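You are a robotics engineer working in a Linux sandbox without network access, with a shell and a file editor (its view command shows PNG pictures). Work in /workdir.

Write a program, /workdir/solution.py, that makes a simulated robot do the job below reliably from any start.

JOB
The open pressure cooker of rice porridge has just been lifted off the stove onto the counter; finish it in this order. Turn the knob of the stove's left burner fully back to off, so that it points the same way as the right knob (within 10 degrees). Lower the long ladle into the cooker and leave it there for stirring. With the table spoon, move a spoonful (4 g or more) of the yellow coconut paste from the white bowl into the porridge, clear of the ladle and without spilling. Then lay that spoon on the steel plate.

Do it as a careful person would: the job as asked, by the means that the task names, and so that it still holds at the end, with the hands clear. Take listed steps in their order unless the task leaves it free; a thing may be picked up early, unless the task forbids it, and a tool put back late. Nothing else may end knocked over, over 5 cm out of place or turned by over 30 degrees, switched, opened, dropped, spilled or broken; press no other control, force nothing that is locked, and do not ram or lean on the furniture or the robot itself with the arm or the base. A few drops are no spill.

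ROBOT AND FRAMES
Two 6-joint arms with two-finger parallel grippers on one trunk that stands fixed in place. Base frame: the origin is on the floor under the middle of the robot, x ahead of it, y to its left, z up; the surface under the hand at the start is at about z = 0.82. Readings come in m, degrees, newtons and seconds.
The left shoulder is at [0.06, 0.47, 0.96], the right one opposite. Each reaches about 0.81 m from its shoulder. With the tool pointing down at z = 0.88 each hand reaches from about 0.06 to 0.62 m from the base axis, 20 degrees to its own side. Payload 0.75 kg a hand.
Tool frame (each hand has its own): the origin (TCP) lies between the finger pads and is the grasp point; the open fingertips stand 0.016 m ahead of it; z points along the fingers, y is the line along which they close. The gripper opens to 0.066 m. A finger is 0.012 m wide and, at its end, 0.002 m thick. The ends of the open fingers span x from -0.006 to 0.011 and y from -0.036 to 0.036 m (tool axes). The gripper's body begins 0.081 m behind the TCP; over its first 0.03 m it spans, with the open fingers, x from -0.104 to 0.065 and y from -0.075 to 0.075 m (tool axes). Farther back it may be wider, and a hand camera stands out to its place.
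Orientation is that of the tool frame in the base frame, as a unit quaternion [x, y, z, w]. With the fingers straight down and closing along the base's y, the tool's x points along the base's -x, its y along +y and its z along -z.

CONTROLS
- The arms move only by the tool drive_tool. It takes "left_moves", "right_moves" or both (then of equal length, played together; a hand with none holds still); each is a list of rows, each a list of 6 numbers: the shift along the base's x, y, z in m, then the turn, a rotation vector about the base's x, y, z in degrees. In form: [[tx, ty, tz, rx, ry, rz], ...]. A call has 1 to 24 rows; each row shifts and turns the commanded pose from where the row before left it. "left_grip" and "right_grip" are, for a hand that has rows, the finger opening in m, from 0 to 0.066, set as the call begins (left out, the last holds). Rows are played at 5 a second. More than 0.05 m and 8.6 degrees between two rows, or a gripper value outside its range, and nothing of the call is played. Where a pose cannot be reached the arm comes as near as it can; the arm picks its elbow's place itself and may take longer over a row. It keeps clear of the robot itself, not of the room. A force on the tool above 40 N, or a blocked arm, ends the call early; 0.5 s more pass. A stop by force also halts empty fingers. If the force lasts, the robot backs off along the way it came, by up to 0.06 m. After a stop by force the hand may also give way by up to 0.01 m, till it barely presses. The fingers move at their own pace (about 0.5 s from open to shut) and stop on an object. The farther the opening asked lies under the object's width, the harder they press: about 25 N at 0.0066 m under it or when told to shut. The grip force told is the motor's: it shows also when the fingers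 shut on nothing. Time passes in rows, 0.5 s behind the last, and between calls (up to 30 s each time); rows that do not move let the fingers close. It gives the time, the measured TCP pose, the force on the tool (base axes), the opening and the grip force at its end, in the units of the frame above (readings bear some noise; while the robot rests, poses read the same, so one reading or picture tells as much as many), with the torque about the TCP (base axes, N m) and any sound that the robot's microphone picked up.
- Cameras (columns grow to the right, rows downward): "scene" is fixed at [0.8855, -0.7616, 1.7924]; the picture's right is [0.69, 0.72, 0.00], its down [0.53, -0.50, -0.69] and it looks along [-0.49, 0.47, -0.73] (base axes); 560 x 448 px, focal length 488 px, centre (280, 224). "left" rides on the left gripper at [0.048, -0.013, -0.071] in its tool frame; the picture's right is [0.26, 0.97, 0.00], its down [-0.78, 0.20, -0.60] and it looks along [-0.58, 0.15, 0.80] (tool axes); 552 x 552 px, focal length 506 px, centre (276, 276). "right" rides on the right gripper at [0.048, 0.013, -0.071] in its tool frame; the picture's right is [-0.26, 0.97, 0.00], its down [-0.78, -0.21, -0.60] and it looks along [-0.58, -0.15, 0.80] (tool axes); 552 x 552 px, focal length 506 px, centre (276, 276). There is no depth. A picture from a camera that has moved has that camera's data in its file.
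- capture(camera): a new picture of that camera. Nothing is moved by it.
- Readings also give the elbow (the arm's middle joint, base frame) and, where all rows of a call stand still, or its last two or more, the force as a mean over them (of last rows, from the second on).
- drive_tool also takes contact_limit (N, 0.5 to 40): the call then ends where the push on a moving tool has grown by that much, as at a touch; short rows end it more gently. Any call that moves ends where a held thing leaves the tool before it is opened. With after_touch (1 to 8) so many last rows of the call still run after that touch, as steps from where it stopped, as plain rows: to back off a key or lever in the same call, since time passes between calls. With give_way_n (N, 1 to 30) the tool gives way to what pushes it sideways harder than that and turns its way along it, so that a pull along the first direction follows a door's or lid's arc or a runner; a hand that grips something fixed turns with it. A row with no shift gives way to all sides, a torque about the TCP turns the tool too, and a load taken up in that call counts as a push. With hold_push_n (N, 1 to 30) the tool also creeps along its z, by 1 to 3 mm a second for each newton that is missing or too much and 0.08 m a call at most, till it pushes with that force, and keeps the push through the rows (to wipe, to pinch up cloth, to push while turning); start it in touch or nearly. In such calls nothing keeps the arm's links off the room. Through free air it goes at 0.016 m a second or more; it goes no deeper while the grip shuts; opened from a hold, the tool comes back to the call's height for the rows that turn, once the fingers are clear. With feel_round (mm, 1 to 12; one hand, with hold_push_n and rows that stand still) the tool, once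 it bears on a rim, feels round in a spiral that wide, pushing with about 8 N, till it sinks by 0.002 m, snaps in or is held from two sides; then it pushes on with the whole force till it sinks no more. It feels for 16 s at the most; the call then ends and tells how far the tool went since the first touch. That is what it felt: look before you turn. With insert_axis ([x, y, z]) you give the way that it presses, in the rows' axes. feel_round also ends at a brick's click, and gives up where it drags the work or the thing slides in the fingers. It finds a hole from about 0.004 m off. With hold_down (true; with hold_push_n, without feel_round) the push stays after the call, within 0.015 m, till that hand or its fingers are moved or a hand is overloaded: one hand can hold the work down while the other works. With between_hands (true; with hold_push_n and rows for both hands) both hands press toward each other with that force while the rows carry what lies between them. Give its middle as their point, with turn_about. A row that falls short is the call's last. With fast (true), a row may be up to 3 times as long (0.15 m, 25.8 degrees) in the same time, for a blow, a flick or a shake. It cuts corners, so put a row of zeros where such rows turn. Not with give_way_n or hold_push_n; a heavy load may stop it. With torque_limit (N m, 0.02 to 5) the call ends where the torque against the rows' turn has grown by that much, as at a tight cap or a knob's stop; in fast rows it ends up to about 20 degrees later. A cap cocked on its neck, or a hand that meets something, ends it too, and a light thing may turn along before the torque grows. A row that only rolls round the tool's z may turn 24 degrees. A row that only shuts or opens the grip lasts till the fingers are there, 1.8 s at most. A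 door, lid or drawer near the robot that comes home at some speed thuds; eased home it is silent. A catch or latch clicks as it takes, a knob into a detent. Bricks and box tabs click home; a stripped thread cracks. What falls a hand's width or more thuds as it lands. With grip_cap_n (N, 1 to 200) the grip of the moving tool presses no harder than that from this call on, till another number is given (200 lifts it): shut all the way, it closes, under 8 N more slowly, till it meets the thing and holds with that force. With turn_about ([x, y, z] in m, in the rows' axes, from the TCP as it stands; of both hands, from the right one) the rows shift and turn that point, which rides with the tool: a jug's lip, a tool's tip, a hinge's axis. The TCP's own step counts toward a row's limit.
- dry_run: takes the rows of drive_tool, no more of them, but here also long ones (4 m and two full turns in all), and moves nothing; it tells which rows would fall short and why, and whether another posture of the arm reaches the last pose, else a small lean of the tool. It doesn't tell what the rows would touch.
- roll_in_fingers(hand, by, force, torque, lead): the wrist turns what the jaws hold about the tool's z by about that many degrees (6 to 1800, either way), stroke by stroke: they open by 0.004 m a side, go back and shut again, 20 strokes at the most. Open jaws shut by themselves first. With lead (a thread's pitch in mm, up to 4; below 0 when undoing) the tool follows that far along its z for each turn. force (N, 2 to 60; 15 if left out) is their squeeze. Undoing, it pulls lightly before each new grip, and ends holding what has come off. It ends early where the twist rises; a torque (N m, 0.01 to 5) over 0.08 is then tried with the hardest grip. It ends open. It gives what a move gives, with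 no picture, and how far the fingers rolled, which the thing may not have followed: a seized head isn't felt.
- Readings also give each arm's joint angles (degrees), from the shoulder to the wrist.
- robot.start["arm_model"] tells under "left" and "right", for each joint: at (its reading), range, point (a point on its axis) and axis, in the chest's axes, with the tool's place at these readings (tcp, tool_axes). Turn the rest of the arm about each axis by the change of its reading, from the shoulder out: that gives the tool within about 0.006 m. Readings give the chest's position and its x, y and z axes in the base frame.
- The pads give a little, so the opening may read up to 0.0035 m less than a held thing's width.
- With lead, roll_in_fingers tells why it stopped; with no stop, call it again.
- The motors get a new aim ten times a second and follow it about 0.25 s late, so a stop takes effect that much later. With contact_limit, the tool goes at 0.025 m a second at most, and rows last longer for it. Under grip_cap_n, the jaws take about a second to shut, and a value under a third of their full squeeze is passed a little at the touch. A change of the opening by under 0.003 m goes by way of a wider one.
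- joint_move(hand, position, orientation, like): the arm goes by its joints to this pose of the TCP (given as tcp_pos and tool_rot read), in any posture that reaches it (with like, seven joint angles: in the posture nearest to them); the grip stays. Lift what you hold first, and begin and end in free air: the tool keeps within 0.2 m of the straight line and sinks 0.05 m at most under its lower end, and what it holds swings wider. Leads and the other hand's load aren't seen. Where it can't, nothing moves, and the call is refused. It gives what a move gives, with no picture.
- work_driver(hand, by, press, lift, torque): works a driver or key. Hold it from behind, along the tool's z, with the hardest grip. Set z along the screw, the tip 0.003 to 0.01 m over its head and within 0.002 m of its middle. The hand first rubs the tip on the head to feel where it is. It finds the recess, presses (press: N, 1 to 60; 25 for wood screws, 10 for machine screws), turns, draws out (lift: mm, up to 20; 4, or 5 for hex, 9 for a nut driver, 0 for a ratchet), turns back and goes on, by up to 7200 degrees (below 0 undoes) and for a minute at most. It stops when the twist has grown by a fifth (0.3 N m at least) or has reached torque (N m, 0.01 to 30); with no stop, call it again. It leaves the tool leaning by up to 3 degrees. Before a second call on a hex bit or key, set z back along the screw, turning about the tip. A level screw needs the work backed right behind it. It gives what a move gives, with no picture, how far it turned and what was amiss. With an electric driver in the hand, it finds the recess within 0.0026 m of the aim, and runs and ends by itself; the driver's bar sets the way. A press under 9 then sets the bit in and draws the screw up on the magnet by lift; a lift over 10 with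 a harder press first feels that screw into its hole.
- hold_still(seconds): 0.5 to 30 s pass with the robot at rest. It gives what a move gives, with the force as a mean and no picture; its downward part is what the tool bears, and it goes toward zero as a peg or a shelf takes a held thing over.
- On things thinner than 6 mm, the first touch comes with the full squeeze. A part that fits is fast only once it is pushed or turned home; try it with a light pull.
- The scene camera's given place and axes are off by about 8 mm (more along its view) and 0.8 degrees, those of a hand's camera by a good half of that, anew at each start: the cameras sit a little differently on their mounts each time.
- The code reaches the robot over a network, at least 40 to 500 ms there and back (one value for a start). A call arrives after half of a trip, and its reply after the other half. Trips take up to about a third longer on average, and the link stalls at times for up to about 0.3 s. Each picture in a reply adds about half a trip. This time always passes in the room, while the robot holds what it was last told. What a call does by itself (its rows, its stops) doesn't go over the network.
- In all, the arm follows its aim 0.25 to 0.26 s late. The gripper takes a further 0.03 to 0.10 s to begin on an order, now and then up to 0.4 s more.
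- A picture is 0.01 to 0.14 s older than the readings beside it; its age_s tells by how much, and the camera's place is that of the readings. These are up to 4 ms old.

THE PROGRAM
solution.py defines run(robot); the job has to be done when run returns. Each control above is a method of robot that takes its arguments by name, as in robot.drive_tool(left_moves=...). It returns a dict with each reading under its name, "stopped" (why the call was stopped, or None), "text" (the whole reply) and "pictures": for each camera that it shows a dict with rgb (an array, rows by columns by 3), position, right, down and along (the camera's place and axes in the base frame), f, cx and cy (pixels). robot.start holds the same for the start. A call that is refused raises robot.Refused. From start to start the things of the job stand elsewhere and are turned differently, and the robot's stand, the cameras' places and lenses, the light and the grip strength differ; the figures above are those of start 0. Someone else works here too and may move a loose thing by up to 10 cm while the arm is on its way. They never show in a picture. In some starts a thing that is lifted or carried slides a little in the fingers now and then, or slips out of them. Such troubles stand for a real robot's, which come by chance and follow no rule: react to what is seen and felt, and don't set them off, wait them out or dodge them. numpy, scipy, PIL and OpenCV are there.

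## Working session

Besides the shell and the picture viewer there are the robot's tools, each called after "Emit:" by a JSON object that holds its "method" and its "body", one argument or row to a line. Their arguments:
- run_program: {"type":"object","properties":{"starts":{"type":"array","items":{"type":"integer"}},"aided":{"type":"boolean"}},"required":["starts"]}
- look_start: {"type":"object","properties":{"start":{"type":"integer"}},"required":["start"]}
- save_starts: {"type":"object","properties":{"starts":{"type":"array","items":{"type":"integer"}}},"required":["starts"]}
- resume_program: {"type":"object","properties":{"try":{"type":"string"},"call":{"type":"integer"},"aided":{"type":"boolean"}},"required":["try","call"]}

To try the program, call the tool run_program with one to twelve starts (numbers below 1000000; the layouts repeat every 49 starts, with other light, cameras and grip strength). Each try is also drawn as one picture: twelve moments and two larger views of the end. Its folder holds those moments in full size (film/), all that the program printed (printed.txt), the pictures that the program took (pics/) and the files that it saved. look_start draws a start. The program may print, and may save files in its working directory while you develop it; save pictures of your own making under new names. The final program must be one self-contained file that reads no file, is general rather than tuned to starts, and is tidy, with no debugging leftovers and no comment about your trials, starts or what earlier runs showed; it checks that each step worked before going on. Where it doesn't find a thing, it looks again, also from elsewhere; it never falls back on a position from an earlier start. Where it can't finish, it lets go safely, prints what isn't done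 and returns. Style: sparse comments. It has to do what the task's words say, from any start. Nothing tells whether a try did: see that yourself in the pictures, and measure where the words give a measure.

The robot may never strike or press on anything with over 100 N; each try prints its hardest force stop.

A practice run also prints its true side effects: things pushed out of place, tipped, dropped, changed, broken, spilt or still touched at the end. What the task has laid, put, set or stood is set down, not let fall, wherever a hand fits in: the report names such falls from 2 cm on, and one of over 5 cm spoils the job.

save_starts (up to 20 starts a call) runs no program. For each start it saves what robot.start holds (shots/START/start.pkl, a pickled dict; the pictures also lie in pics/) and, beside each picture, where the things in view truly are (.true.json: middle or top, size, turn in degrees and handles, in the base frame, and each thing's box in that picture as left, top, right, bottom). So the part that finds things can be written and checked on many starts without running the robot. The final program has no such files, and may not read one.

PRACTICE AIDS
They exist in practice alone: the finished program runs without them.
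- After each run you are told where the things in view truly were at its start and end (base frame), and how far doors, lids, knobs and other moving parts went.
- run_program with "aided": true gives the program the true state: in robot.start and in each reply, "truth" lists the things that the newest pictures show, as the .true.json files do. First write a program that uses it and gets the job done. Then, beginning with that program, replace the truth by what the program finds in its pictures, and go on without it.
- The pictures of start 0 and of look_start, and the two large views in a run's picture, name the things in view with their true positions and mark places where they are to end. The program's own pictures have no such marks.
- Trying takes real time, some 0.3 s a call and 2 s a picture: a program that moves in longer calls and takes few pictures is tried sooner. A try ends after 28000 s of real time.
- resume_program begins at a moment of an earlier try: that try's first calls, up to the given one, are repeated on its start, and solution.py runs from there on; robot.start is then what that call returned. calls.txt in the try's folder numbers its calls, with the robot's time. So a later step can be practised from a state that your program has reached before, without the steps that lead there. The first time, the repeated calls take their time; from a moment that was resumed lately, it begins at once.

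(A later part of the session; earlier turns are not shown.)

View /workdir/dev/m0.png

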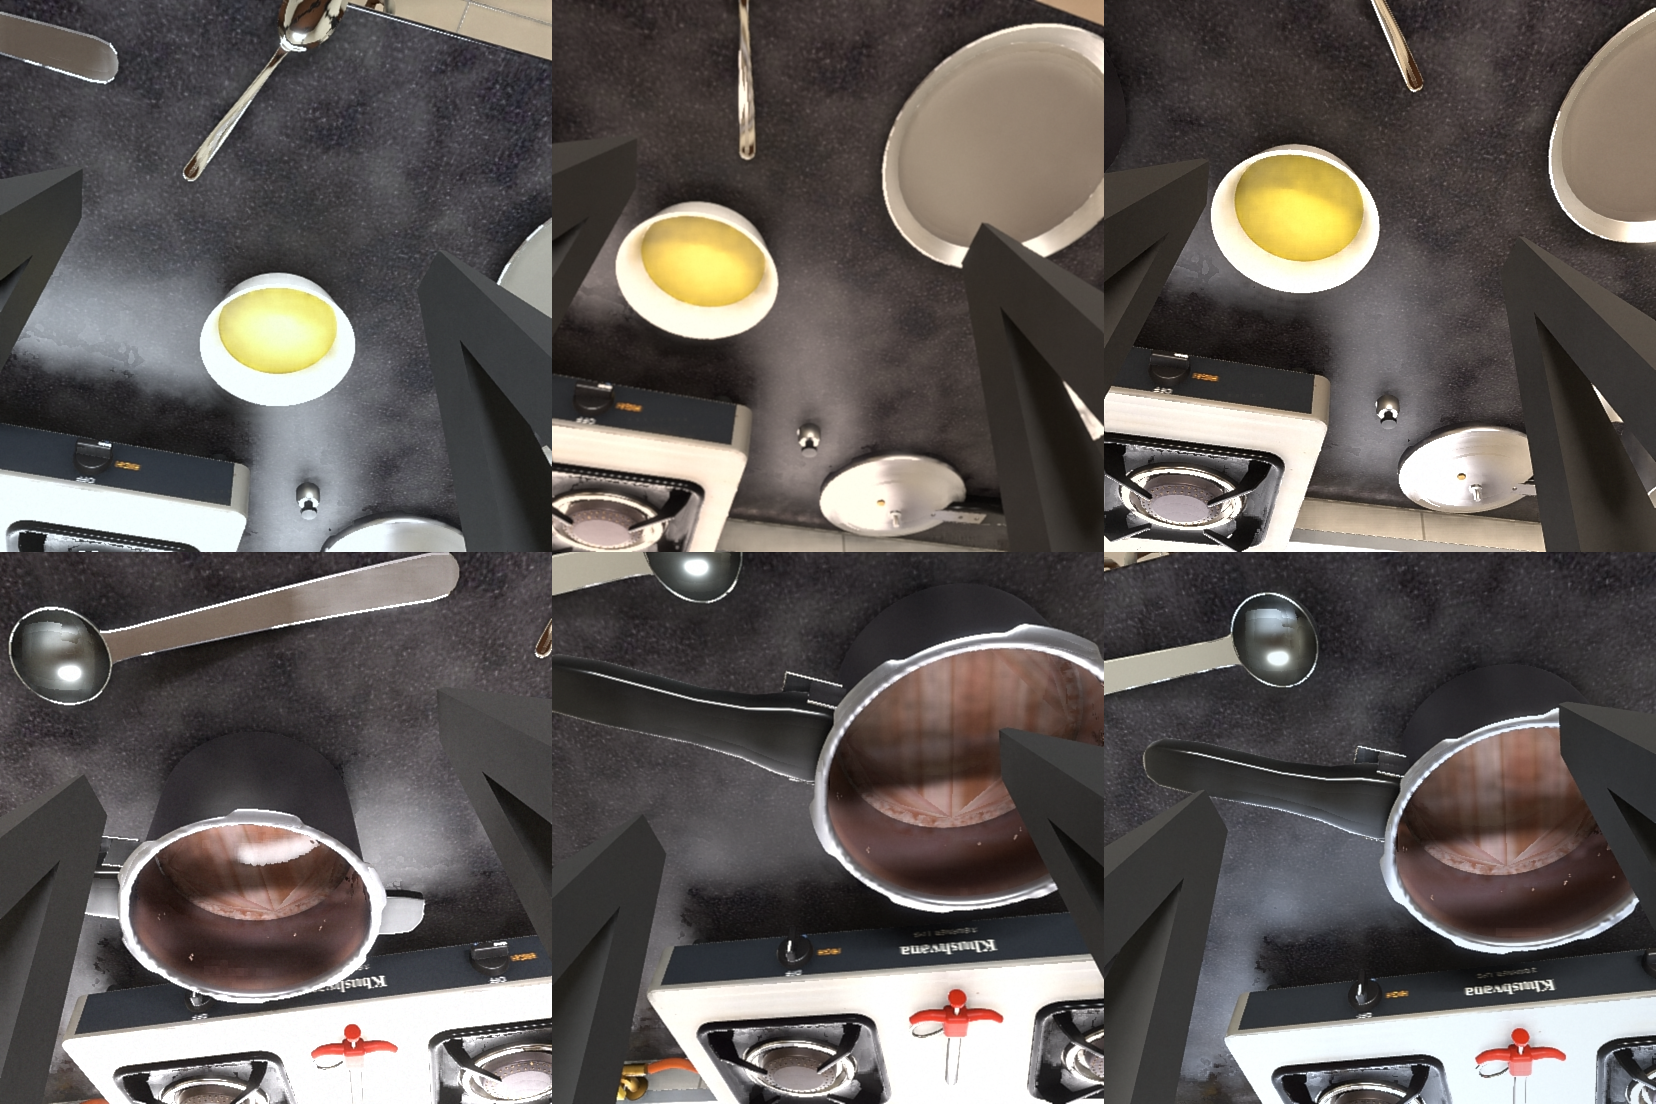

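View /workdir/dev/m1.png

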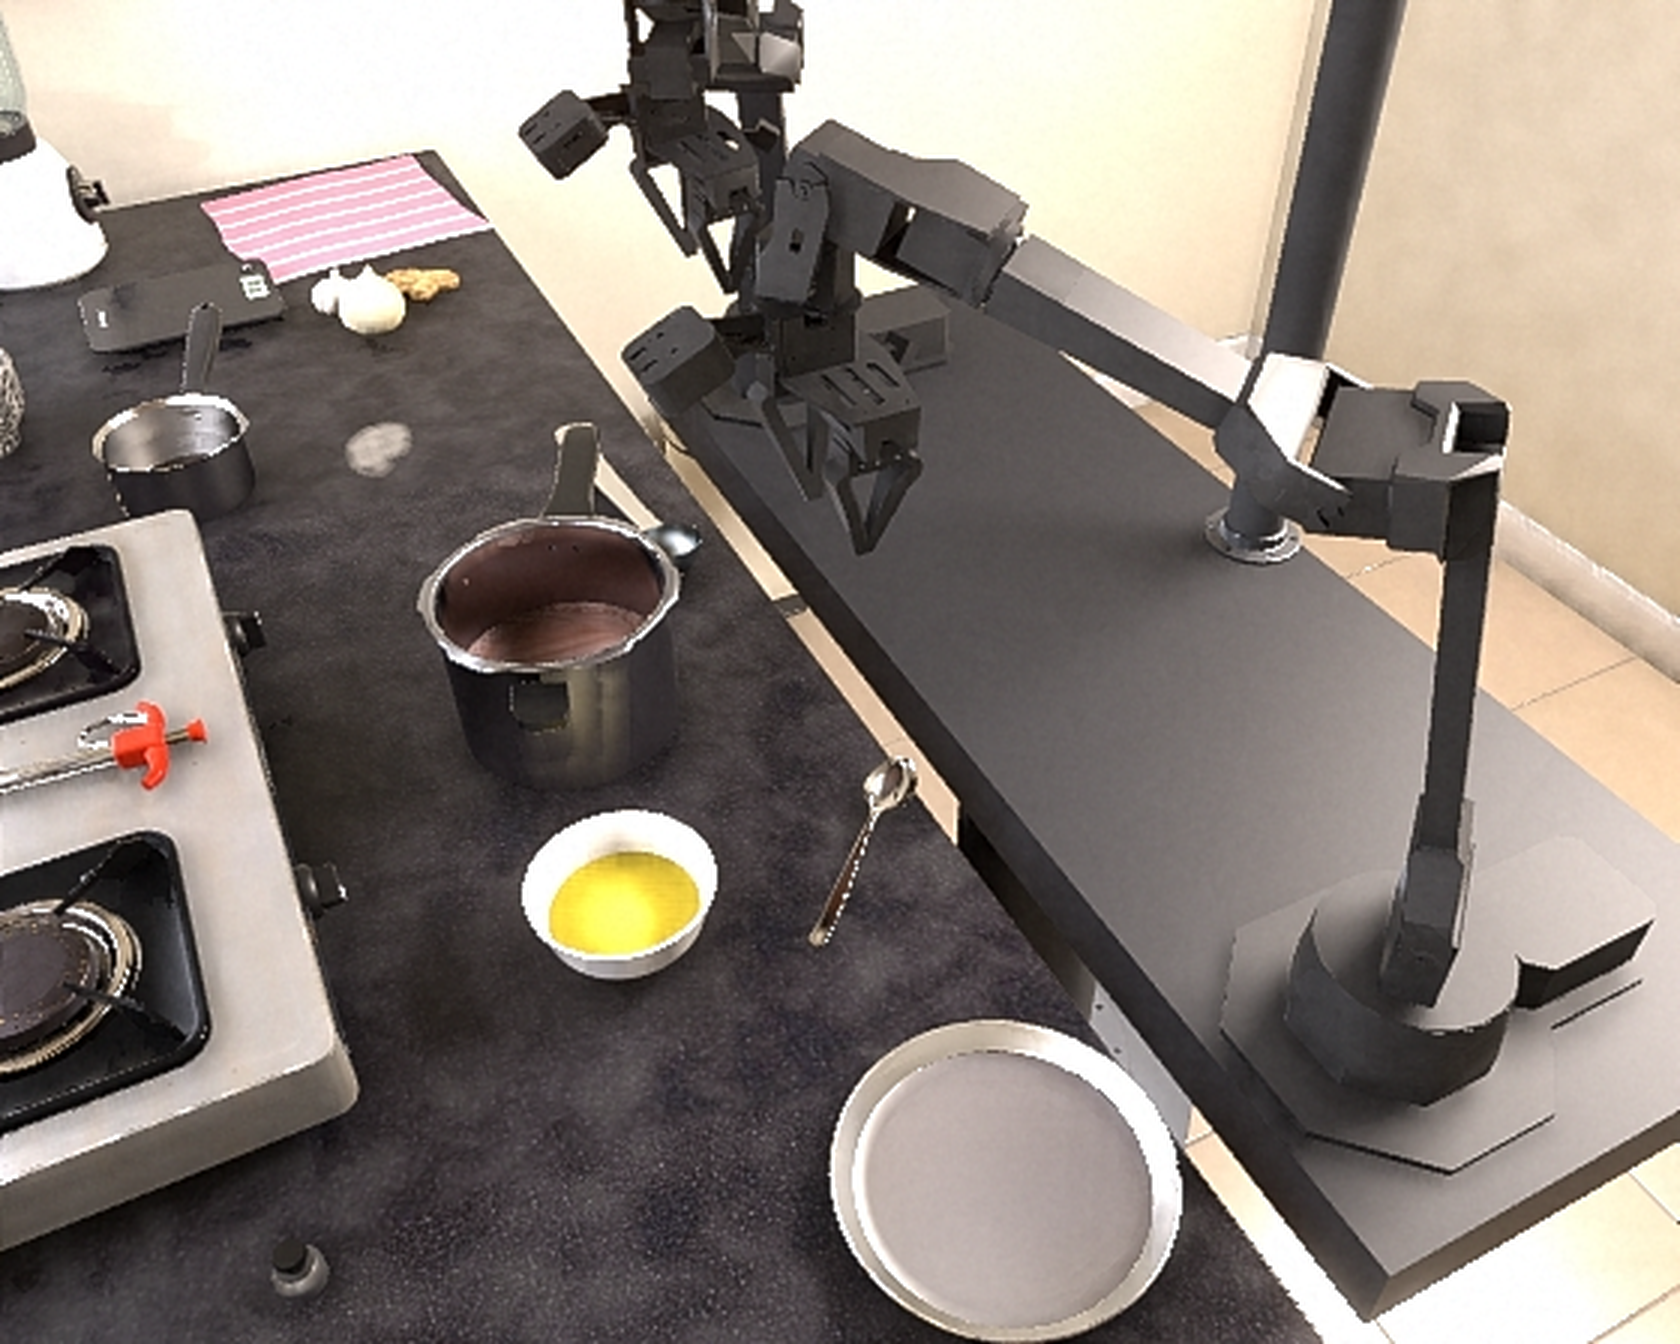

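```bash
cd /workdir; cat > solution.py <<'E'
import os, sys, time
import numpy as np
from scipy.spatial.transform import Rotation as Rot

def frame(yaw, pitch, roll=0):
    R = Rot.from_euler('ZY', [yaw, 90+pitch], degrees=True) * Rot.from_euler('z', roll, degrees=True)
    return R

def run(robot):
    print(os.getcwd(), os.listdir('.'), __file__, sys.version)
    print([m for m in dir(robot) if not m.startswith('_')])
    s = robot.start
    print(s.get('truth'))
    p = np.array(s['left_tcp_pos']); R = Rot.from_quat(s['left_tool_rot'])
    def go(p1, R1, **k):
        nonlocal p, R
        d = np.array(p1)-p; w = (R1*R.inv()).as_rotvec(degrees=True)
        n = int(max(1, np.ceil(np.linalg.norm(d)/0.03), np.ceil(np.linalg.norm(w)/6)))
        rows = [list(d/n)+list(w/n)]*n
        t=time.time()
        print('DRY', robot.dry_run(left_moves=rows))
        r = robot.drive_tool(left_moves=rows, **k)
        p, R = np.array(p1), R1
        print('-----', p1, time.time()-t, list(r['pictures']), [k for k in r if k not in('text','pictures')])
        print(r['text'])
        print('err', np.array(r['left_tcp_pos'])-p, (Rot.from_quat(r['left_tool_rot'])*R.inv()).as_rotvec(degrees=True))
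        return r
    go([0.45,0.15,1.08], frame(-30,60))
    go([0.58,0.09,0.98], frame(-35,40))
    r=robot.capture(camera='left'); print(r['text'], list(r))
    go([0.62,0.06,0.92], frame(-35,35))
    r=robot.hold_still(seconds=1); print(r['text'], list(r))
    go([0.62,0.06,0.92], frame(-35,35), left_grip=0.0)
    go([0.63,0.04,0.895], frame(-35,35), left_grip=0.03)
    r=robot.capture(camera='scene')
    go([0.55,0.12,1.0], frame(-35,35), left_grip=0.066)
E
```

```text
(no output)
```

Emit:
{"method": "run_program", "body": {
  "starts": [2],
  "aided": true
}}

```text
start 2: the program ran to its end; ended at 17 s after 15 calls; force stops 0; side effects: none; picture: runs/003_start2/film.png
truly, at the start (base frame, m): left burner knob middle [0.666, 0.02, 0.873], turned to 90.0 degrees (shut 0.0, open 180.0); ladle middle [0.298, -0.397, 0.825], turned -89.0 degrees; pressure cooker middle [0.432, -0.177, 0.89], turned 0.0 degrees; spoon middle [0.305, 0.096, 0.829], turned -168.0 degrees; white bowl of coconut paste middle [0.49, 0.099, 0.85], turned -85.0 degrees; steel plate top [0.336, 0.323, 0.821], turned 160.0 degrees; steel plate middle [0.336, 0.323, 0.83], turned 160.0 degrees
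truly, at the end (base frame, m): left burner knob middle [0.666, 0.02, 0.873], turned to 90.0 degrees (shut 0.0, open 180.0); ladle middle [0.298, -0.397, 0.825], turned -89.0 degrees; pressure cooker middle [0.432, -0.177, 0.89], turned 0.0 degrees; spoon middle [0.305, 0.096, 0.829], turned -168.0 degrees; white bowl of coconut paste middle [0.49, 0.099, 0.85], turned -85.0 degrees; steel plate top [0.336, 0.323, 0.821], turned 160.0 degrees; lighter button middle [0.716, -0.132, 0.916], slid to -0.0 (shut 0.0, open 0.014); left burner head middle [0.844, 0.05, 0.914], turned -90.0 degrees; left pan support middle [0.844, 0.05, 0.919], turned -90.0 degrees; steel plate middle [0.336, 0.323, 0.83], turned 160.0 degrees; gas lighter middle [0.805, -0.139, 0.915], turned -94.0 degrees; gas stove middle [0.824, -0.147, 0.867], turned -90.0 degrees; right burner knob middle [0.666, -0.291, 0.873], turned to 0.0 degrees (shut 0.0, open 180.0)
truly, parts that move: left burner knob turns from 0 (shut) to 180 (open) degrees: 90 at the start, 90 to 90 on the way, 90 at the end; lighter button slides from 0 (shut) to 14 (open) mm: -0 at the start, -0 to -0 on the way, -0 at the end; right burner knob turns from 0 (shut) to 180 (open) degrees: 0 at the start, 0 to 0 on the way, 0 at the end
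0.919], 'size': [0.206, 0.206, 0.028], 'yaw': -90.0, 'tilt': 0, 'foot_top_z': [0.905, 0.933]}, {'name': 'left burner head', 'centre': [0.844, 0.05, 0.914], 'size': [0.089, 0.088, 0.018], 'yaw': -90.0, 'tilt': 0, 'foot_top_z': [0.905, 0.923]}, {'name': 'gas lighter', 'centre': [0.805, -0.139, 0.915], 'size': [0.099, 0.149, 0.022], 'yaw': -94.0, 'tilt': 0, 'foot_top_z': [0.904, 0.926]}, {'name': 'gas stove', 'centre': [0.824, -0.147, 0.867], 'size': [0.663, 0.296, 0.094], 'yaw': -90.0, 'tilt': 0, 'foot_top_z': [0.82, 0.914]}, {'name': 'right burner knob', 'centre': [0.666, -0.291, 0.873], 'handles': [[0.656, -0.291, 0.873]], 'moves': 'turns', 'axis': [-1.0, 0.0, 0.0], 'pivot': [0.674, -0.291, 0.873], 'now': 0.0, 'shut_open': [0.0, 180.0]}, {'name': 'steel plate', 'centre': [0.336, 0.323, 0.83], 'size': [0.208, 0.208, 0.02], 'yaw': 160.0, 'tilt': 0, 'foot_top_z': [0.82, 0.84]}, {'name': 'right pan support', 'centre': [0.843, -0.321, 0.919], 'size': [0.206, 0.206, 0.028], 'yaw': -90.0, 'tilt': 0, 'foot_top_z': [0.905, 0.933]}, {'name': 'right burner head', 'centre': [0.843, -0.321, 0.914], 'size': [0.089, 0.088, 0.018], 'yaw': -90.0, 'tilt': 0, 'foot_top_z': [0.905, 0.923]}], 'pictures': {}}
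----- [0.55, 0.12, 1.0] 3.141587972640991 [] ['stopped', 't', 'left_tcp_pos', 'left_tool_rot', 'left_force', 'left_wrist_torque', 'left_finger_gap', 'left_gripper_force', 'left_joint angles', 'left_elbow', 'right_tcp_pos', 'right_tool_rot', 'right_force', 'right_wrist_torque', 'right_finger_gap', 'right_gripper_force', 'right_joint angles', 'right_elbow', "left joints allow a turn about the tool's z of", 'chest position', 'chest axes', 'truth']
t: 16.6
left_tcp_pos: [0.55, 0.1183, 0.9803]
left_tool_rot: [0.273, 0.85, -0.142, 0.428]
left_force: [14.2, -12.1, -2.4]
left_wrist_torque: [-0.13, -0.28, -0.02]
left_finger_gap: 0.066
left_gripper_force: 0.1
left_joint angles: [35.5, 21.8, 0.0, 91.3, 2.2, 13.4, -2.0]
left_elbow: [0.196, 0.3728, 1.217]
right_tcp_pos: [0.3085, -0.1743, 1.147]
right_tool_rot: [0.0, 1.0, -0.004, -0.004]
right_force: [-1.0, -0.6, -0.8]
right_wrist_torque: [0.04, -0.06, -0.03]
right_finger_gap: 0.066
right_gripper_force: 0.1
right_joint angles: [49.9, 9.0, 0.0, 61.6, 0.0, 110.0, 49.9]
right_elbow: [0.128, -0.3891, 1.2471]
left joints allow a turn about the tool's z of: [170.0, -180.0]
chest position: [-0.0001, -0.0, 0.9599]
chest axes: [[1.0, 0.0, 0.0], [0.0, 1.0, 0.0], [0.0, 0.0, 1.0]]
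err [ 0.     -0.0017 -0.0197] [ 0.4537012   1.4001562  -0.84006007]
```

```bash
cd /workdir; ls -R runs/003_start2; cat runs/003_start2/calls.txt | cut -c1-250; cut -c1-420 runs/003_start2/printed.txt | grep -v "^right_\|^chest"
```

```text
runs/003_start2:
calls.txt
film
film.png
pics
printed.txt
solution.py

runs/003_start2/film:
00_0s.png
01_0s.png
02_6s.png
03_6s.png
04_6s.png
05_12s.png
06_12s.png
07_14s.png
08_14s.png
09_14s.png
10_17s.png
11_17s.png

runs/003_start2/pics:
000_left.json
000_left.png
000_right.json
000_right.png
000_scene.json
000_scene.png
006_left.json
006_left.png
015_scene.json
015_scene.png
1 0.2 s dry_run
2 2.8 s drive_tool
3 3.4 s dry_run
4 5.5 s drive_tool
5 5.9 s capture
6 6.5 s dry_run
7 8.1 s drive_tool
8 10.0 s hold_still
9 10.4 s dry_run
10 11.9 s drive_tool
11 12.3 s dry_run
12 13.7 s drive_tool
13 14.0 s capture
14 14.6 s dry_run
15 16.6 s drive_tool
/workdir/runs/003_start2 ['.link', 'solution.py', 'printed.txt', 'pics'] solution.py 3.13.15 (main, Aug  5 2026, 12:25:43) [GCC 15.3.0]
['Refused', 'start']
[{'name': 'left burner knob', 'centre': [0.666, 0.02, 0.873], 'handles': [[0.656, 0.02, 0.873]], 'moves': 'turns', 'axis': [-1.0, 0.0, 0.0], 'pivot': [0.674, 0.02, 0.873], 'now': 90.0, 'shut_open': [0.0, 180.0]}, {'name': 'ladle', 'centre': [0.298, -0.397, 0.825], 'size': [0.318, 0.068, 0.05], 'yaw': -89.0, 'tilt': 10, 'foot_top_z': [0.774, 0.876]}, {'name': 'pressure cooker', 'centre': [0.432, -0.177, 0.89], 'size':
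DRY {'stopped': None, 'text': 'every row is in reach', 'every row is in reach': '', 'truth': [{'name': 'left burner knob', 'centre': [0.666, 0.02, 0.873], 'handles': [[0.656, 0.02, 0.873]], 'moves': 'turns', 'axis': [-1.0, 0.0, 0.0], 'pivot': [0.674, 0.02, 0.873], 'now': 90.0, 'shut_open': [0.0, 180.0]}, {'name': 'ladle', 'centre': [0.298, -0.397, 0.825], 'size': [0.318, 0.068, 0.05], 'yaw': -89.0, 'tilt': 10, 'foot_
----- [0.45, 0.15, 1.08] 2.8976027965545654 [] ['stopped', 't', 'left_tcp_pos', 'left_tool_rot', 'left_force', 'left_wrist_torque', 'left_finger_gap', 'left_gripper_force', 'left_joint angles', 'left_elbow', 'right_tcp_pos', 'right_tool_rot', 'right_force', 'right_wrist_torque', 'right_finger_gap', 'right_gripper_force', 'right_joint angles', 'right_elbow', "left joints allow a turn about the tool's z of", 'chest pos
t: 2.8
left_tcp_pos: [0.4497, 0.1498, 1.0747]
left_tool_rot: [0.251, 0.935, -0.069, 0.24]
left_force: [9.0, -9.6, 6.2]
left_wrist_torque: [0.19, 0.11, 0.07]
left_finger_gap: 0.066
left_gripper_force: 0.1
left_joint angles: [41.4, 9.7, 0.0, 79.5, -5.7, 62.4, 12.7]
left_elbow: [0.142, 0.3981, 1.246]
left joints allow a turn about the tool's z of: [180.0, -160.0]
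err [-0.0003 -0.0002 -0.0053] [ 0.11521874  1.17633348 -0.18444638]
DRY {'stopped': None, 'text': 'every row is in reach', 'every row is in reach': '', 'truth': [{'name': 'left burner knob', 'centre': [0.666, 0.02, 0.873], 'handles': [[0.656, 0.02, 0.873]], 'moves': 'turns', 'axis': [-1.0, 0.0, 0.0], 'pivot': [0.674, 0.02, 0.873], 'now': 90.0, 'shut_open': [0.0, 180.0]}, {'name': 'ladle', 'centre': [0.298, -0.397, 0.825], 'size': [0.318, 0.068, 0.05], 'yaw': -89.0, 'tilt': 10, 'foot_
----- [0.58, 0.09, 0.98] 2.764658212661743 [] ['stopped', 't', 'left_tcp_pos', 'left_tool_rot', 'left_force', 'left_wrist_torque', 'left_finger_gap', 'left_gripper_force', 'left_joint angles', 'left_elbow', 'right_tcp_pos', 'right_tool_rot', 'right_force', 'right_wrist_torque', 'right_finger_gap', 'right_gripper_force', 'right_joint angles', 'right_elbow', "left joints allow a turn about the tool's z of", 'chest posi
t: 5.5
left_tcp_pos: [0.5735, 0.0955, 0.9757]
left_tool_rot: [0.277, 0.867, -0.131, 0.393]
left_force: [-16.6, 11.7, -2.3]
left_wrist_torque: [0.18, 0.15, -0.02]
left_finger_gap: 0.066
left_gripper_force: 0.1
left_joint angles: [36.1, 29.1, 0.0, 77.5, 0.0, 24.6, 0.6]
left_elbow: [0.2199, 0.353, 1.193]
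left joints allow a turn about the tool's z of: [170.0, -170.0]
err [-0.0065  0.0055 -0.0043] [ 0.17101358  1.17538165 -0.68749651]
taken ['stopped', 'text', 'taken', 'truth', 'pictures']
DRY {'stopped': None, 'text': 'every row is in reach', 'every row is in reach': '', 'truth': [{'name': 'left burner knob', 'centre': [0.666, 0.02, 0.873], 'handles': [[0.656, 0.02, 0.873]], 'moves': 'turns', 'axis': [-1.0, 0.0, 0.0], 'pivot': [0.674, 0.02, 0.873], 'now': 90.0, 'shut_open': [0.0, 180.0]}, {'name': 'ladle', 'centre': [0.298, -0.397, 0.825], 'size': [0.318, 0.068, 0.05], 'yaw': -89.0, 'tilt': 10, 'foot_
----- [0.62, 0.06, 0.92] 2.033785343170166 [] ['stopped', 't', 'left_tcp_pos', 'left_tool_rot', 'left_force', 'left_wrist_torque', 'left_finger_gap', 'left_gripper_force', 'left_joint angles', 'left_elbow', 'right_tcp_pos', 'right_tool_rot', 'right_force', 'right_wrist_torque', 'right_finger_gap', 'right_gripper_force', 'right_joint angles', 'right_elbow', "left joints allow a turn about the tool's z of", 'chest posi
t: 8.1
left_tcp_pos: [0.6141, 0.0675, 0.9131]
left_tool_rot: [0.27, 0.85, -0.141, 0.43]
left_force: [-17.2, 13.5, 0.2]
left_wrist_torque: [0.13, 0.26, 0.01]
left_finger_gap: 0.066
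left_gripper_force: 0.1
left_joint angles: [36.0, 42.1, 0.0, 69.8, -0.8, 14.4, 1.4]
left_elbow: [0.258, 0.3261, 1.1431]
left joints allow a turn about the tool's z of: [180.0, -170.0]
err [-0.0059  0.0075 -0.0069] [ 0.33816651  1.22357597 -0.46705194]
t: 10.0
left_tcp_pos: [0.615, 0.0669, 0.9122]
left_tool_rot: [0.27, 0.849, -0.141, 0.431]
left_force: [-15.2, 12.4, 2.9]
left_mean force: [-16.23, 12.9, 2.43]
left_wrist_torque: [0.16, 0.3, 0.01]
left_finger_gap: 0.066
left_gripper_force: 0.1
left_joint angles: [36.1, 42.3, 0.0, 69.6, -0.8, 14.1, 1.4]
left_elbow: [0.259, 0.325, 1.1421]
DRY {'stopped': None, 'text': 'every row is in reach', 'every row is in reach': '', 'truth': [{'name': 'left burner knob', 'centre': [0.666, 0.02, 0.873], 'handles': [[0.656, 0.02, 0.873]], 'moves': 'turns', 'axis': [-1.0, 0.0, 0.0], 'pivot': [0.674, 0.02, 0.873], 'now': 90.0, 'shut_open': [0.0, 180.0]}, {'name': 'ladle', 'centre': [0.298, -0.397, 0.825], 'size': [0.318, 0.068, 0.05], 'yaw': -89.0, 'tilt': 10, 'foot_
----- [0.62, 0.06, 0.92] 2.447436571121216 [] ['stopped', 't', 'left_tcp_pos', 'left_tool_rot', 'left_force', 'left_mean force', 'left_wrist_torque', 'left_finger_gap', 'left_gripper_force', 'left_joint angles', 'left_elbow', 'right_tcp_pos', 'right_tool_rot', 'right_force', 'right_mean force', 'right_wrist_torque', 'right_finger_gap', 'right_gripper_force', 'right_joint angles', 'right_elbow', "left joints allow a t
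t: 11.9
left_tcp_pos: [0.6155, 0.0669, 0.9126]
left_tool_rot: [0.27, 0.849, -0.141, 0.432]
left_force: [-12.4, 10.8, 1.5]
left_mean force: [-13.58, 10.74, 2.63]
left_wrist_torque: [0.01, 0.17, 0.03]
left_finger_gap: 0.0
left_gripper_force: 25.9
left_joint angles: [36.1, 42.4, 0.0, 69.5, -1.4, 14.1, 1.9]
left_elbow: [0.259, 0.325, 1.1421]
left joints allow a turn about the tool's z of: [180.0, -170.0]
err [-0.0045  0.0069 -0.0074] [ 0.26112554  0.97923023 -0.46578548]
DRY {'stopped': None, 'text': 'every row is in reach', 'every row is in reach': '', 'truth': [{'name': 'left burner knob', 'centre': [0.666, 0.02, 0.873], 'handles': [[0.656, 0.02, 0.873]], 'moves': 'turns', 'axis': [-1.0, 0.0, 0.0], 'pivot': [0.674, 0.02, 0.873], 'now': 90.0, 'shut_open': [0.0, 180.0]}, {'name': 'ladle', 'centre': [0.298, -0.397, 0.825], 'size': [0.318, 0.068, 0.05], 'yaw': -89.0, 'tilt': 10, 'foot_
----- [0.63, 0.04, 0.895] 3.408918619155884 [] ['stopped', 't', 'left_tcp_pos', 'left_tool_rot', 'left_force', 'left_wrist_torque', 'left_finger_gap', 'left_gripper_force', 'left_joint angles', 'left_elbow', 'right_tcp_pos', 'right_tool_rot', 'right_force', 'right_wrist_torque', 'right_finger_gap', 'right_gripper_force', 'right_joint angles', 'right_elbow', "left joints allow a turn about the tool's z of", 'chest pos
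t: 13.7
left_tcp_pos: [0.6254, 0.046, 0.8874]
left_tool_rot: [0.271, 0.847, -0.144, 0.433]
left_force: [-20.5, 15.9, 1.1]
left_wrist_torque: [-0.24, -0.2, 0.02]
left_finger_gap: 0.03
left_gripper_force: 0.1
left_joint angles: [37.1, 48.8, 0.0, 62.4, -3.2, 14.6, 4.2]
left_elbow: [0.271, 0.3099, 1.1131]
left joints allow a turn about the tool's z of: [180.0, -170.0]
err [-0.0046  0.006  -0.0076] [-0.04161389  0.85764371 -0.75973918]
DRY {'stopped': None, 'text': 'every row is in reach', 'every row is in reach': '', 'truth': [{'name': 'left burner knob', 'centre': [0.666, 0.02, 0.873], 'handles': [[0.656, 0.02, 0.873]], 'moves': 'turns', 'axis': [-1.0, 0.0, 0.0], 'pivot': [0.674, 0.02, 0.873], 'now': 90.0, 'shut_open': [0.0, 180.0]}, {'name': 'ladle', 'centre': [0.298, -0.397, 0.825], 'size': [0.318, 0.068, 0.05], 'yaw': -89.0, 'tilt': 10, 'foot_
----- [0.55, 0.12, 1.0] 3.141587972640991 [] ['stopped', 't', 'left_tcp_pos', 'left_tool_rot', 'left_force', 'left_wrist_torque', 'left_finger_gap', 'left_gripper_force', 'left_joint angles', 'left_elbow', 'right_tcp_pos', 'right_tool_rot', 'right_force', 'right_wrist_torque', 'right_finger_gap', 'right_gripper_force', 'right_joint angles', 'right_elbow', "left joints allow a turn about the tool's z of", 'chest posit
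t: 16.6
left_tcp_pos: [0.55, 0.1183, 0.9803]
left_tool_rot: [0.273, 0.85, -0.142, 0.428]
left_force: [14.2, -12.1, -2.4]
left_wrist_torque: [-0.13, -0.28, -0.02]
left_finger_gap: 0.066
left_gripper_force: 0.1
left_joint angles: [35.5, 21.8, 0.0, 91.3, 2.2, 13.4, -2.0]
left_elbow: [0.196, 0.3728, 1.217]
left joints allow a turn about the tool's z of: [170.0, -180.0]
err [ 0.     -0.0017 -0.0197] [ 0.4537012   1.4001562  -0.84006007]
```

View /workdir/runs/003_start2/film.png

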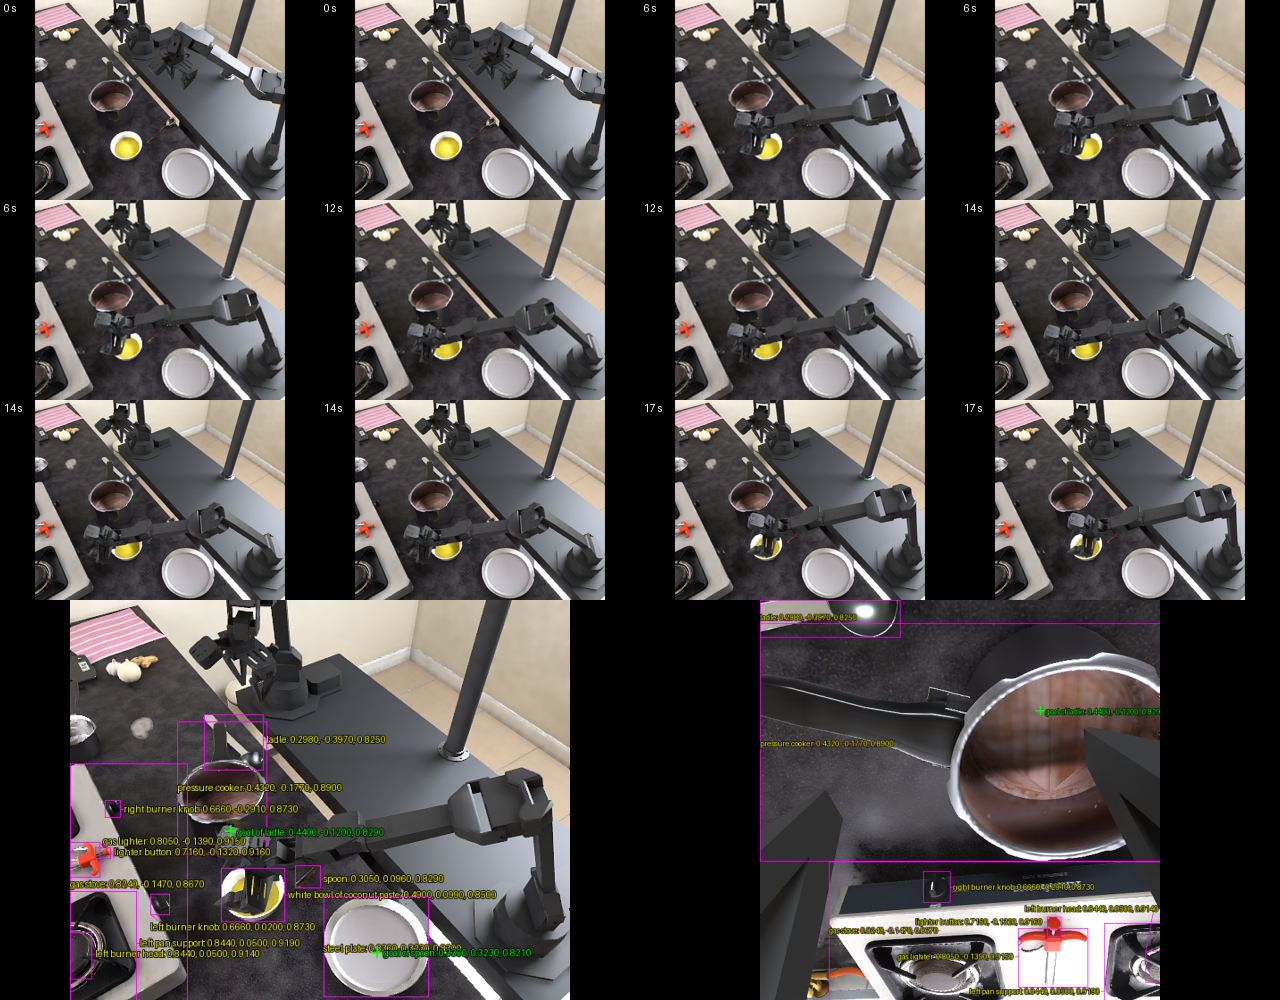

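```bash
cd /workdir; cat runs/003_start2/pics/006_left.json; python3 -c "
from PIL import Image
im=Image.new('RGB',(1104+560,1104))
im.paste(Image.open('runs/003_start2/pics/006_left.png').resize((1104,1104),Image.LANCZOS),(0,0))
im.paste(Image.open('runs/003_start2/pics/015_scene.png').crop((20,220,300,440)).resize((560,440),Image.LANCZOS),(1104,0))
im.save('dev/m0.png')"
```

```text
{"position": [0.498, 0.1354, 0.9861], "right": [0.4264, 0.8816, -0.2024], "down": [0.1715, 0.1409, 0.9751], "along": [0.8881, -0.4505, -0.0912], "f": 505.6, "cx": 276.0, "cy": 276.0, "age_s": 0.038}
```

View /workdir/dev/m0.png

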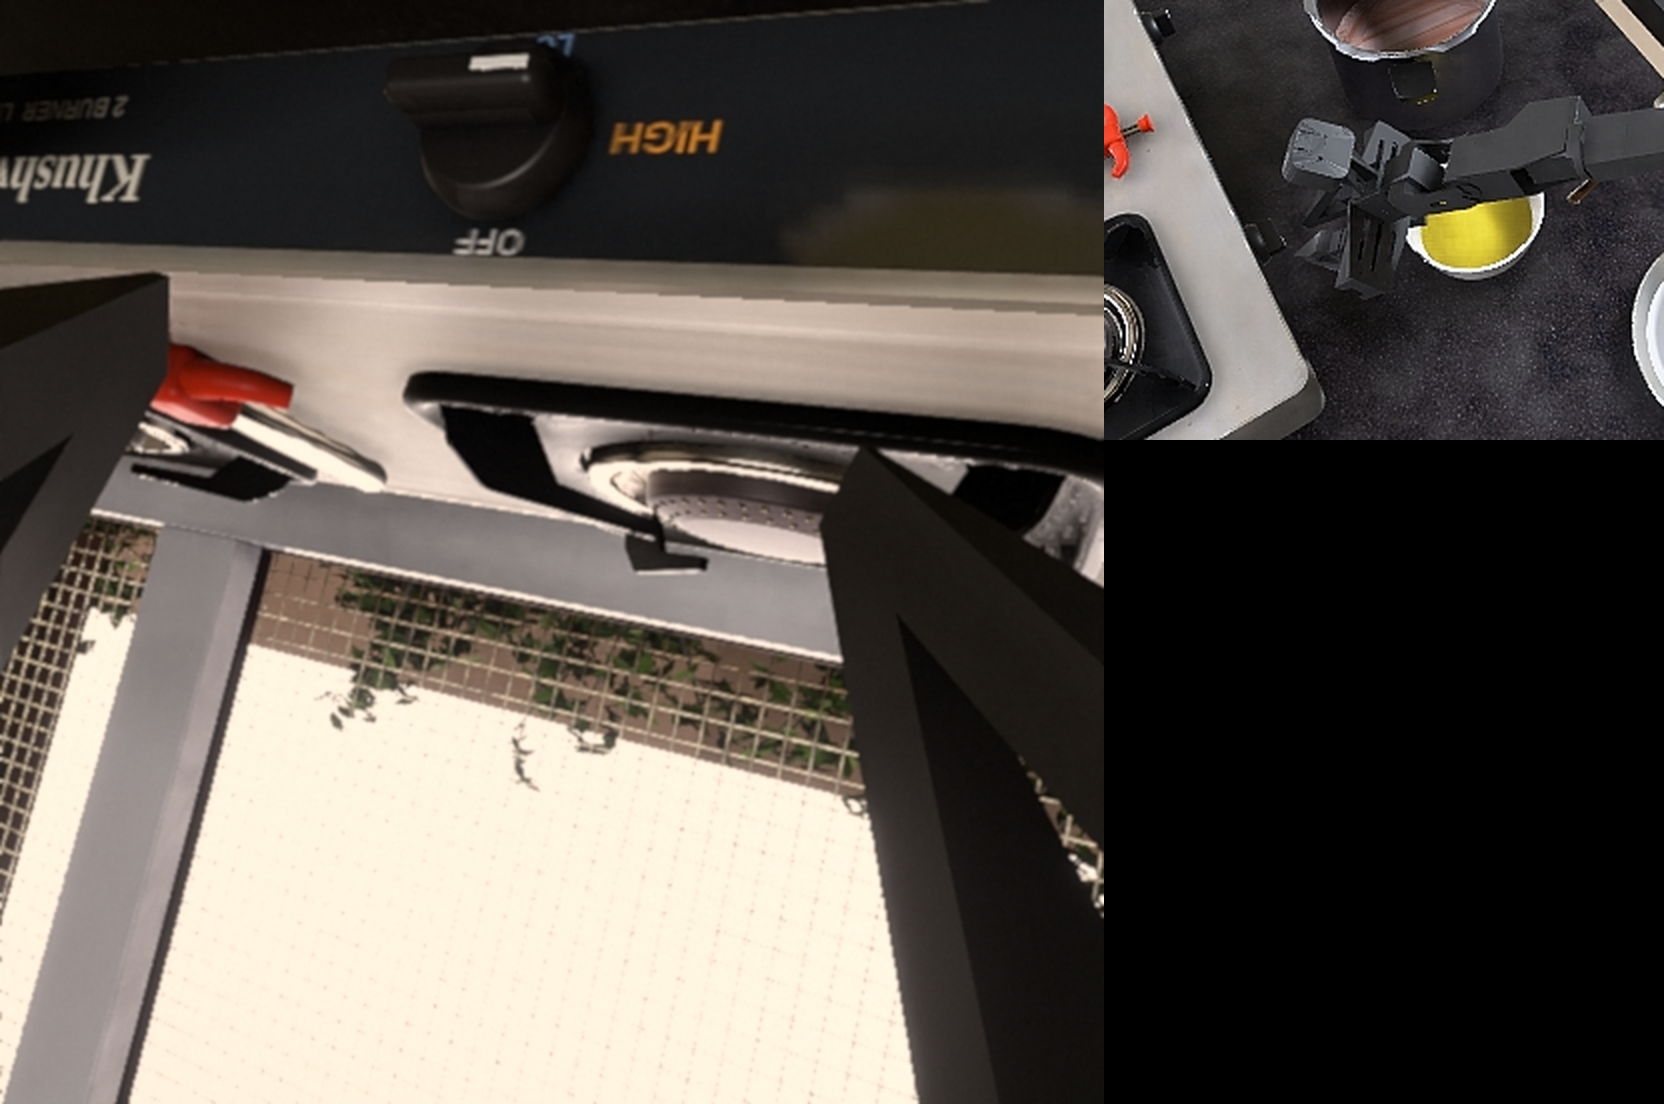

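```bash
cd /workdir; cat > dev/kin.py <<'E'
import numpy as np
from scipy.spatial.transform import Rotation as Rot

UPPER, UPPER_SKEW, FORE, HAND = 0.3059, np.radians(11.23), 0.30, 0.1998
LIMITS = np.radians([[-175, 175], [-104, 70], [2, 178], [-175, 175], [-105, 126], [-175, 175]])
SHOULDER = {'left': np.array([0.06, 0.47, 0.96]), 'right': np.array([0.06, -0.47, 0.96])}
SIGN = {'left': np.array([-1, 1, 1, -1, 1, -1]), 'right': np.ones(6)}

def rx(a):
    c, s = np.cos(a), np.sin(a)
    return np.array([[1, 0, 0], [0, c, -s], [0, s, c]])
def ry(a):
    c, s = np.cos(a), np.sin(a)
    return np.array([[c, 0, s], [0, 1, 0], [-s, 0, c]])
def rz(a):
    c, s = np.cos(a), np.sin(a)
    return np.array([[c, -s, 0], [s, c, 0], [0, 0, 1]])
def rotvec(R): return Rot.from_matrix(R).as_rotvec()
def turn(w): return Rot.from_rotvec(w).as_matrix()
def frame(yaw, pitch, roll=0.0):
    return rz(np.radians(yaw)) @ ry(np.radians(90 + pitch)) @ rz(np.radians(roll))

def chain(side, q):
    R1 = rz(q[0])
    elbow = SHOULDER[side] + R1 @ ry(q[1] + UPPER_SKEW) @ [0, 0, UPPER]
    R3 = R1 @ ry(q[1] + q[2])
    wrist = elbow + R3[:, 2] * FORE
    R4 = R3 @ rz(q[3])
    R = R4 @ ry(q[4]) @ rz(q[5])
    pts = [SHOULDER[side], SHOULDER[side], elbow, wrist, wrist, wrist]
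    axes = [R1[:, 2], R1[:, 1], R1[:, 1], R3[:, 2], R4[:, 1], R[:, 2]]
    return wrist + R[:, 2] * HAND, R, np.array(pts), np.array(axes)
def fk(side, q): return chain(side, q)[:2]
def jac(side, q):
    p, R, pts, ax = chain(side, q)
    return np.vstack([np.cross(ax, p - pts).T, ax.T])
def ik(side, p, R, near=None):
    w = p - R[:, 2] * HAND - SHOULDER[side]
    d = np.linalg.norm(w)
    c = (d * d - UPPER ** 2 - FORE ** 2) / (2 * UPPER * FORE)
    if abs(c) > 1: return None
    bend = np.arccos(c)
    q0 = np.arctan2(w[1], w[0])
    q1 = np.arccos(w[2] / d) - np.arctan2(FORE * np.sin(bend), UPPER + FORE * c) - UPPER_SKEW
    q2 = bend + UPPER_SKEW
    M = (rz(q0) @ ry(q1 + q2)).T @ R
    out = []
    for s in (1, -1):
        out.append(np.array([q0, q1, q2, np.arctan2(s * M[1, 2], s * M[0, 2]), s * np.arccos(np.clip(M[2, 2], -1, 1)), np.arctan2(s * M[2, 1], -s * M[2, 0])]))
    if near is None: return out[0]
    return min(out, key=lambda q: np.abs(q - near).sum())
def joints(r, side):
    return np.radians(np.delete(r[side + '_joint angles'], 2)) * SIGN[side]
E
cat > dev/xlib.py <<'E'
import pickle, time
class X:
    def __init__(s, robot):
        s.robot = robot; s.log = []; s.last = robot.start
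        s.cmd = {a: (np.array(robot.start[a+'_tcp_pos']), Rot.from_quat(robot.start[a+'_tool_rot']).as_matrix()) for a in ('left','right')}
        s.rec('start', {}, robot.start)
    def rec(s, kind, kw, r):
        r = dict(r); r['pictures'] = {c: {k: v for k, v in p.items()} for c, p in r['pictures'].items()}
        s.log.append(dict(kind=kind, kw=kw, r=r, cmd=dict(s.cmd), last=s.last if kind=='pic' else None))
    def save(s): pickle.dump(s.log, open('log.pkl', 'wb'))
    def pose(s, a): return np.array(s.last[a+'_tcp_pos']), Rot.from_quat(s.last[a+'_tool_rot']).as_matrix()
    def go(s, a, p1, R1=None, step=0.035, ang=7, wait=0, **k):
        p, R = s.cmd[a]
        if R1 is None: R1 = R
        d = np.array(p1)-p; w = np.degrees(rotvec(R1 @ R.T))
        n = int(max(1, np.ceil(np.linalg.norm(d)/step), np.ceil(np.linalg.norm(w)/ang)))
        rows = [[float(v) for v in list(d/n)+list(w/n)]]*n + [[0.0]*6]*wait
        for i in range(0, len(rows), 24):
            r = s.robot.drive_tool(**{a+'_moves': rows[i:i+24]}, **k)
            if r['stopped']: break
        s.cmd[a] = (np.array(p1), R1); s.last = r
        s.rec('go', dict(a=a, **k), r)
        if r['stopped']: print('STOPPED', r['stopped'])
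        return r
    def fine(s, a, p1, R1, n=2, **k):
        r = s.go(a, p1, R1, **k)
        for i in range(n):
            p, R = s.pose(a); cp, cR = s.cmd[a]
            r = s.go(a, cp + np.array(p1) - p, R1 @ R.T @ cR)
        return r
    def pic(s, c):
        r = s.robot.capture(camera=c); s.rec('pic', dict(c=c), r); return r
    def thing(s, name, r=None):
        return [t for t in (r or s.last)['truth'] if t['name'] == name and 'centre' in t][0]
E
cat > dev/e1.py <<'E'
def run(robot):
    x = X(robot)
    rng = np.random.default_rng(0)
    x.go('left', [0.29,0.10,1.0], frame(-90,90)); x.pic('left')
    x.go('left', [0.30,0.17,0.90], frame(-90,70)); x.pic('left')
    x.go('left', [0.30,0.15,0.87], frame(-90,80), left_grip=0.008); x.pic('left')
    x.go('left', [0.30,0.15,1.0], frame(-60,90), left_grip=0.066)
    x.go('left', [0.42,0.12,0.96], frame(0,90)); x.pic('left')
    x.go('left', [0.49,0.10,0.96], frame(0,110)); x.pic('left')
    x.go('left', [0.50,0.12,1.02], frame(-20,75)); x.pic('left')
    x.go('left', [0.60,0.06,0.93], frame(-25,50)); x.pic('left')
    x.go('left', [0.635,0.035,0.895], frame(-25,45)); x.pic('left')
    x.go('left', [0.635,0.035,0.895], frame(-25,45), left_grip=0.0, wait=2); x.pic('left')
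    x.go('left', [0.50,0.12,1.02], frame(-20,75))
    x.go('right', [0.30,-0.40,1.05], frame(0,100)); x.pic('right')
    x.go('right', [0.24,-0.37,0.90], frame(0,75)); x.pic('right')
    x.go('right', [0.24,-0.37,1.1], frame(0,90))
    x.go('right', [0.41,-0.13,1.08], frame(30,105)); x.pic('right')
    x.go('right', [0.35,-0.10,1.12], frame(90,50))
    x.go('left', [0.36,0.12,1.08], frame(0,90)); x.pic('right')
    x.go('left', [0.36,0.12,1.08], frame(-90,90)); x.pic('right')
    x.go('right', [0.30,-0.3,1.12], frame(30,90))
    for a, y in (('left',0.25),('right',-0.35)):
        for i in range(25):
            for t in range(100):
                p = np.array([0.42,y,1.1]) + rng.uniform(-1,1,3)*[0.15,0.13,0.06]
                R = frame(rng.uniform(-60,60), rng.uniform(40,110), rng.uniform(-30,30))
                q = ik(a, p, R)
                if q is not None and q[2] > 0.6 and 0.3 < q[4] < 2.0 and abs(q[3]) < 1.3 and abs(q[5])<2.6: break
            x.go(a, p, R)
            if i % 3 == 0:
                x.go(a, p + rng.uniform(-1,1,3)*0.008, R)
            if i % 5 == 0:
                x.go(a, x.cmd[a][0], R, wait=4)
    x.save()
E
cat dev/kin.py dev/xlib.py dev/e1.py > solution.py; cd dev; python3 -c "
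from kin import *
import pickle
for s in (0,5):
  d=pickle.load(open(f'../shots/{s}/start.pkl','rb'))
  for a in ('left','right'):
    q=joints(d,a); p,R=fk(a,q); print(p-d[a+'_tcp_pos'], np.degrees(rotvec(R@Rot.from_quat(d[a+'_tool_rot']).as_matrix().T)), np.degrees(ik(a,p,R)-q))
"
```

```text
[-5.86146328e-05  2.10440903e-04  4.61567838e-04] [-0.01957796 -0.04387624 -0.08243255] [ 2.85752960e-15  0.00000000e+00  3.81666562e-14  0.00000000e+00
 -2.54444375e-14  2.80783343e-15]
[ 1.05343518e-04 -5.35804132e-05  9.89789189e-05] [ 0.08443948  0.12373808 -0.04993678] [ 0.00000000e+00 -9.54166404e-15  3.81666562e-14  7.20594420e-16
 -2.54444375e-14  6.36110936e-15]
[-0.00030221 -0.000168   -0.00014158] [ 0.00463294  0.05743373 -0.09966911] [ 0.00000000e+00  1.27222187e-14 -1.27222187e-14 -4.03844311e-16
  0.00000000e+00  0.00000000e+00]
[ 0.00036863 -0.000295   -0.00045634] [-0.14602182  0.00927134  0.10040039] [-1.27222187e-14 -2.86249921e-14  5.08888749e-14  1.34011763e-15
 -2.54444375e-14 -1.27222187e-14]
```

Emit:
{"method": "run_program", "body": {
  "starts": [2],
  "aided": true
}}

```text
start 2: the program ran to its end; ended at 222 s after 111 calls; force stops 0; side effects: the machine was left at fault (leak stove); picture: runs/004_start2/film.png
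truly, at the start (base frame, m): left burner knob middle [0.666, 0.02, 0.873], turned to 90.0 degrees (shut 0.0, open 180.0); ladle middle [0.298, -0.397, 0.825], turned -89.0 degrees; pressure cooker middle [0.432, -0.177, 0.89], turned 0.0 degrees; spoon middle [0.305, 0.096, 0.829], turned -168.0 degrees; white bowl of coconut paste middle [0.49, 0.099, 0.85], turned -85.0 degrees; steel plate top [0.336, 0.323, 0.821], turned 160.0 degrees; steel plate middle [0.336, 0.323, 0.83], turned 160.0 degrees
truly, at the end (base frame, m): left burner knob middle [0.666, 0.02, 0.873], turned to 90.0 degrees (shut 0.0, open 180.0); ladle middle [0.298, -0.397, 0.825], turned -89.0 degrees; pressure cooker middle [0.432, -0.177, 0.89], turned 0.0 degrees; spoon middle [0.305, 0.096, 0.829], turned -168.0 degrees; white bowl of coconut paste middle [0.49, 0.099, 0.85], turned -85.0 degrees; steel plate top [0.336, 0.323, 0.821], turned 160.0 degrees; steel plate middle [0.336, 0.323, 0.83], turned 160.0 degrees; right burner knob middle [0.666, -0.291, 0.873], turned to 0.0 degrees (shut 0.0, open 180.0); milk pan middle [0.65, -0.69, 0.869], turned -110.0 degrees
truly, parts that move: left burner knob turns from 0 (shut) to 180 (open) degrees: 90 at the start, 90 to 90 on the way, 90 at the end; lighter button slides from 0 (shut) to 14 (open) mm: -0 at the start, -0 to -0 on the way, -0 at the end; right burner knob turns from 0 (shut) to 180 (open) degrees: 0 at the start, 0 to 0 on the way, 0 at the end
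```

```bash
cd /workdir; cat > dev/mont.py <<'E'
import sys, glob
from PIL import Image, ImageDraw
def mont(files, out='dev/m0.png', cols=4, size=414, rot=False):
    rows=(len(files)+cols-1)//cols
    im=Image.new('RGB',(cols*size,rows*size))
    for i,f in enumerate(files):
        a=Image.open(f).convert('RGB'); k=size/max(a.size); a=a.resize((int(a.size[0]*k),int(a.size[1]*k)),Image.LANCZOS)
        if rot and 'scene' not in f: a=a.rotate(180)
        ImageDraw.Draw(a).text((3,3),'/'.join(f.split('/')[-3::2]),fill=(0,255,0))
        im.paste(a,(i%cols*size,i//cols*size))
    im.save(out)
if __name__=='__main__':
    mont(sys.argv[3:],cols=int(sys.argv[1]),size=int(sys.argv[2]))
E
ls runs/004_start2 runs/004_start2/pics | tr '\n' ' '; python3 dev/mont.py 3 552 $(ls runs/004_start2/pics/*.png | grep -v 000_ | head -9)
```

```text
runs/004_start2: calls.txt film film.png log.pkl pics printed.txt solution.py  runs/004_start2/pics: 000_left.json 000_left.png 000_right.json 000_right.png 000_scene.json 000_scene.png 002_left.json 002_left.png 005_left.json 005_left.png 007_left.json 007_left.png 011_left.json 011_left.png 013_left.json 013_left.png 015_left.json 015_left.png 018_left.json 018_left.png 020_left.json 020_left.png 023_left.json 023_left.png 027_right.json 027_right.png 029_right.json 029_right.png 033_right.json 033_right.png 037_right.json 037_right.png 040_right.json 040_right.png 
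```

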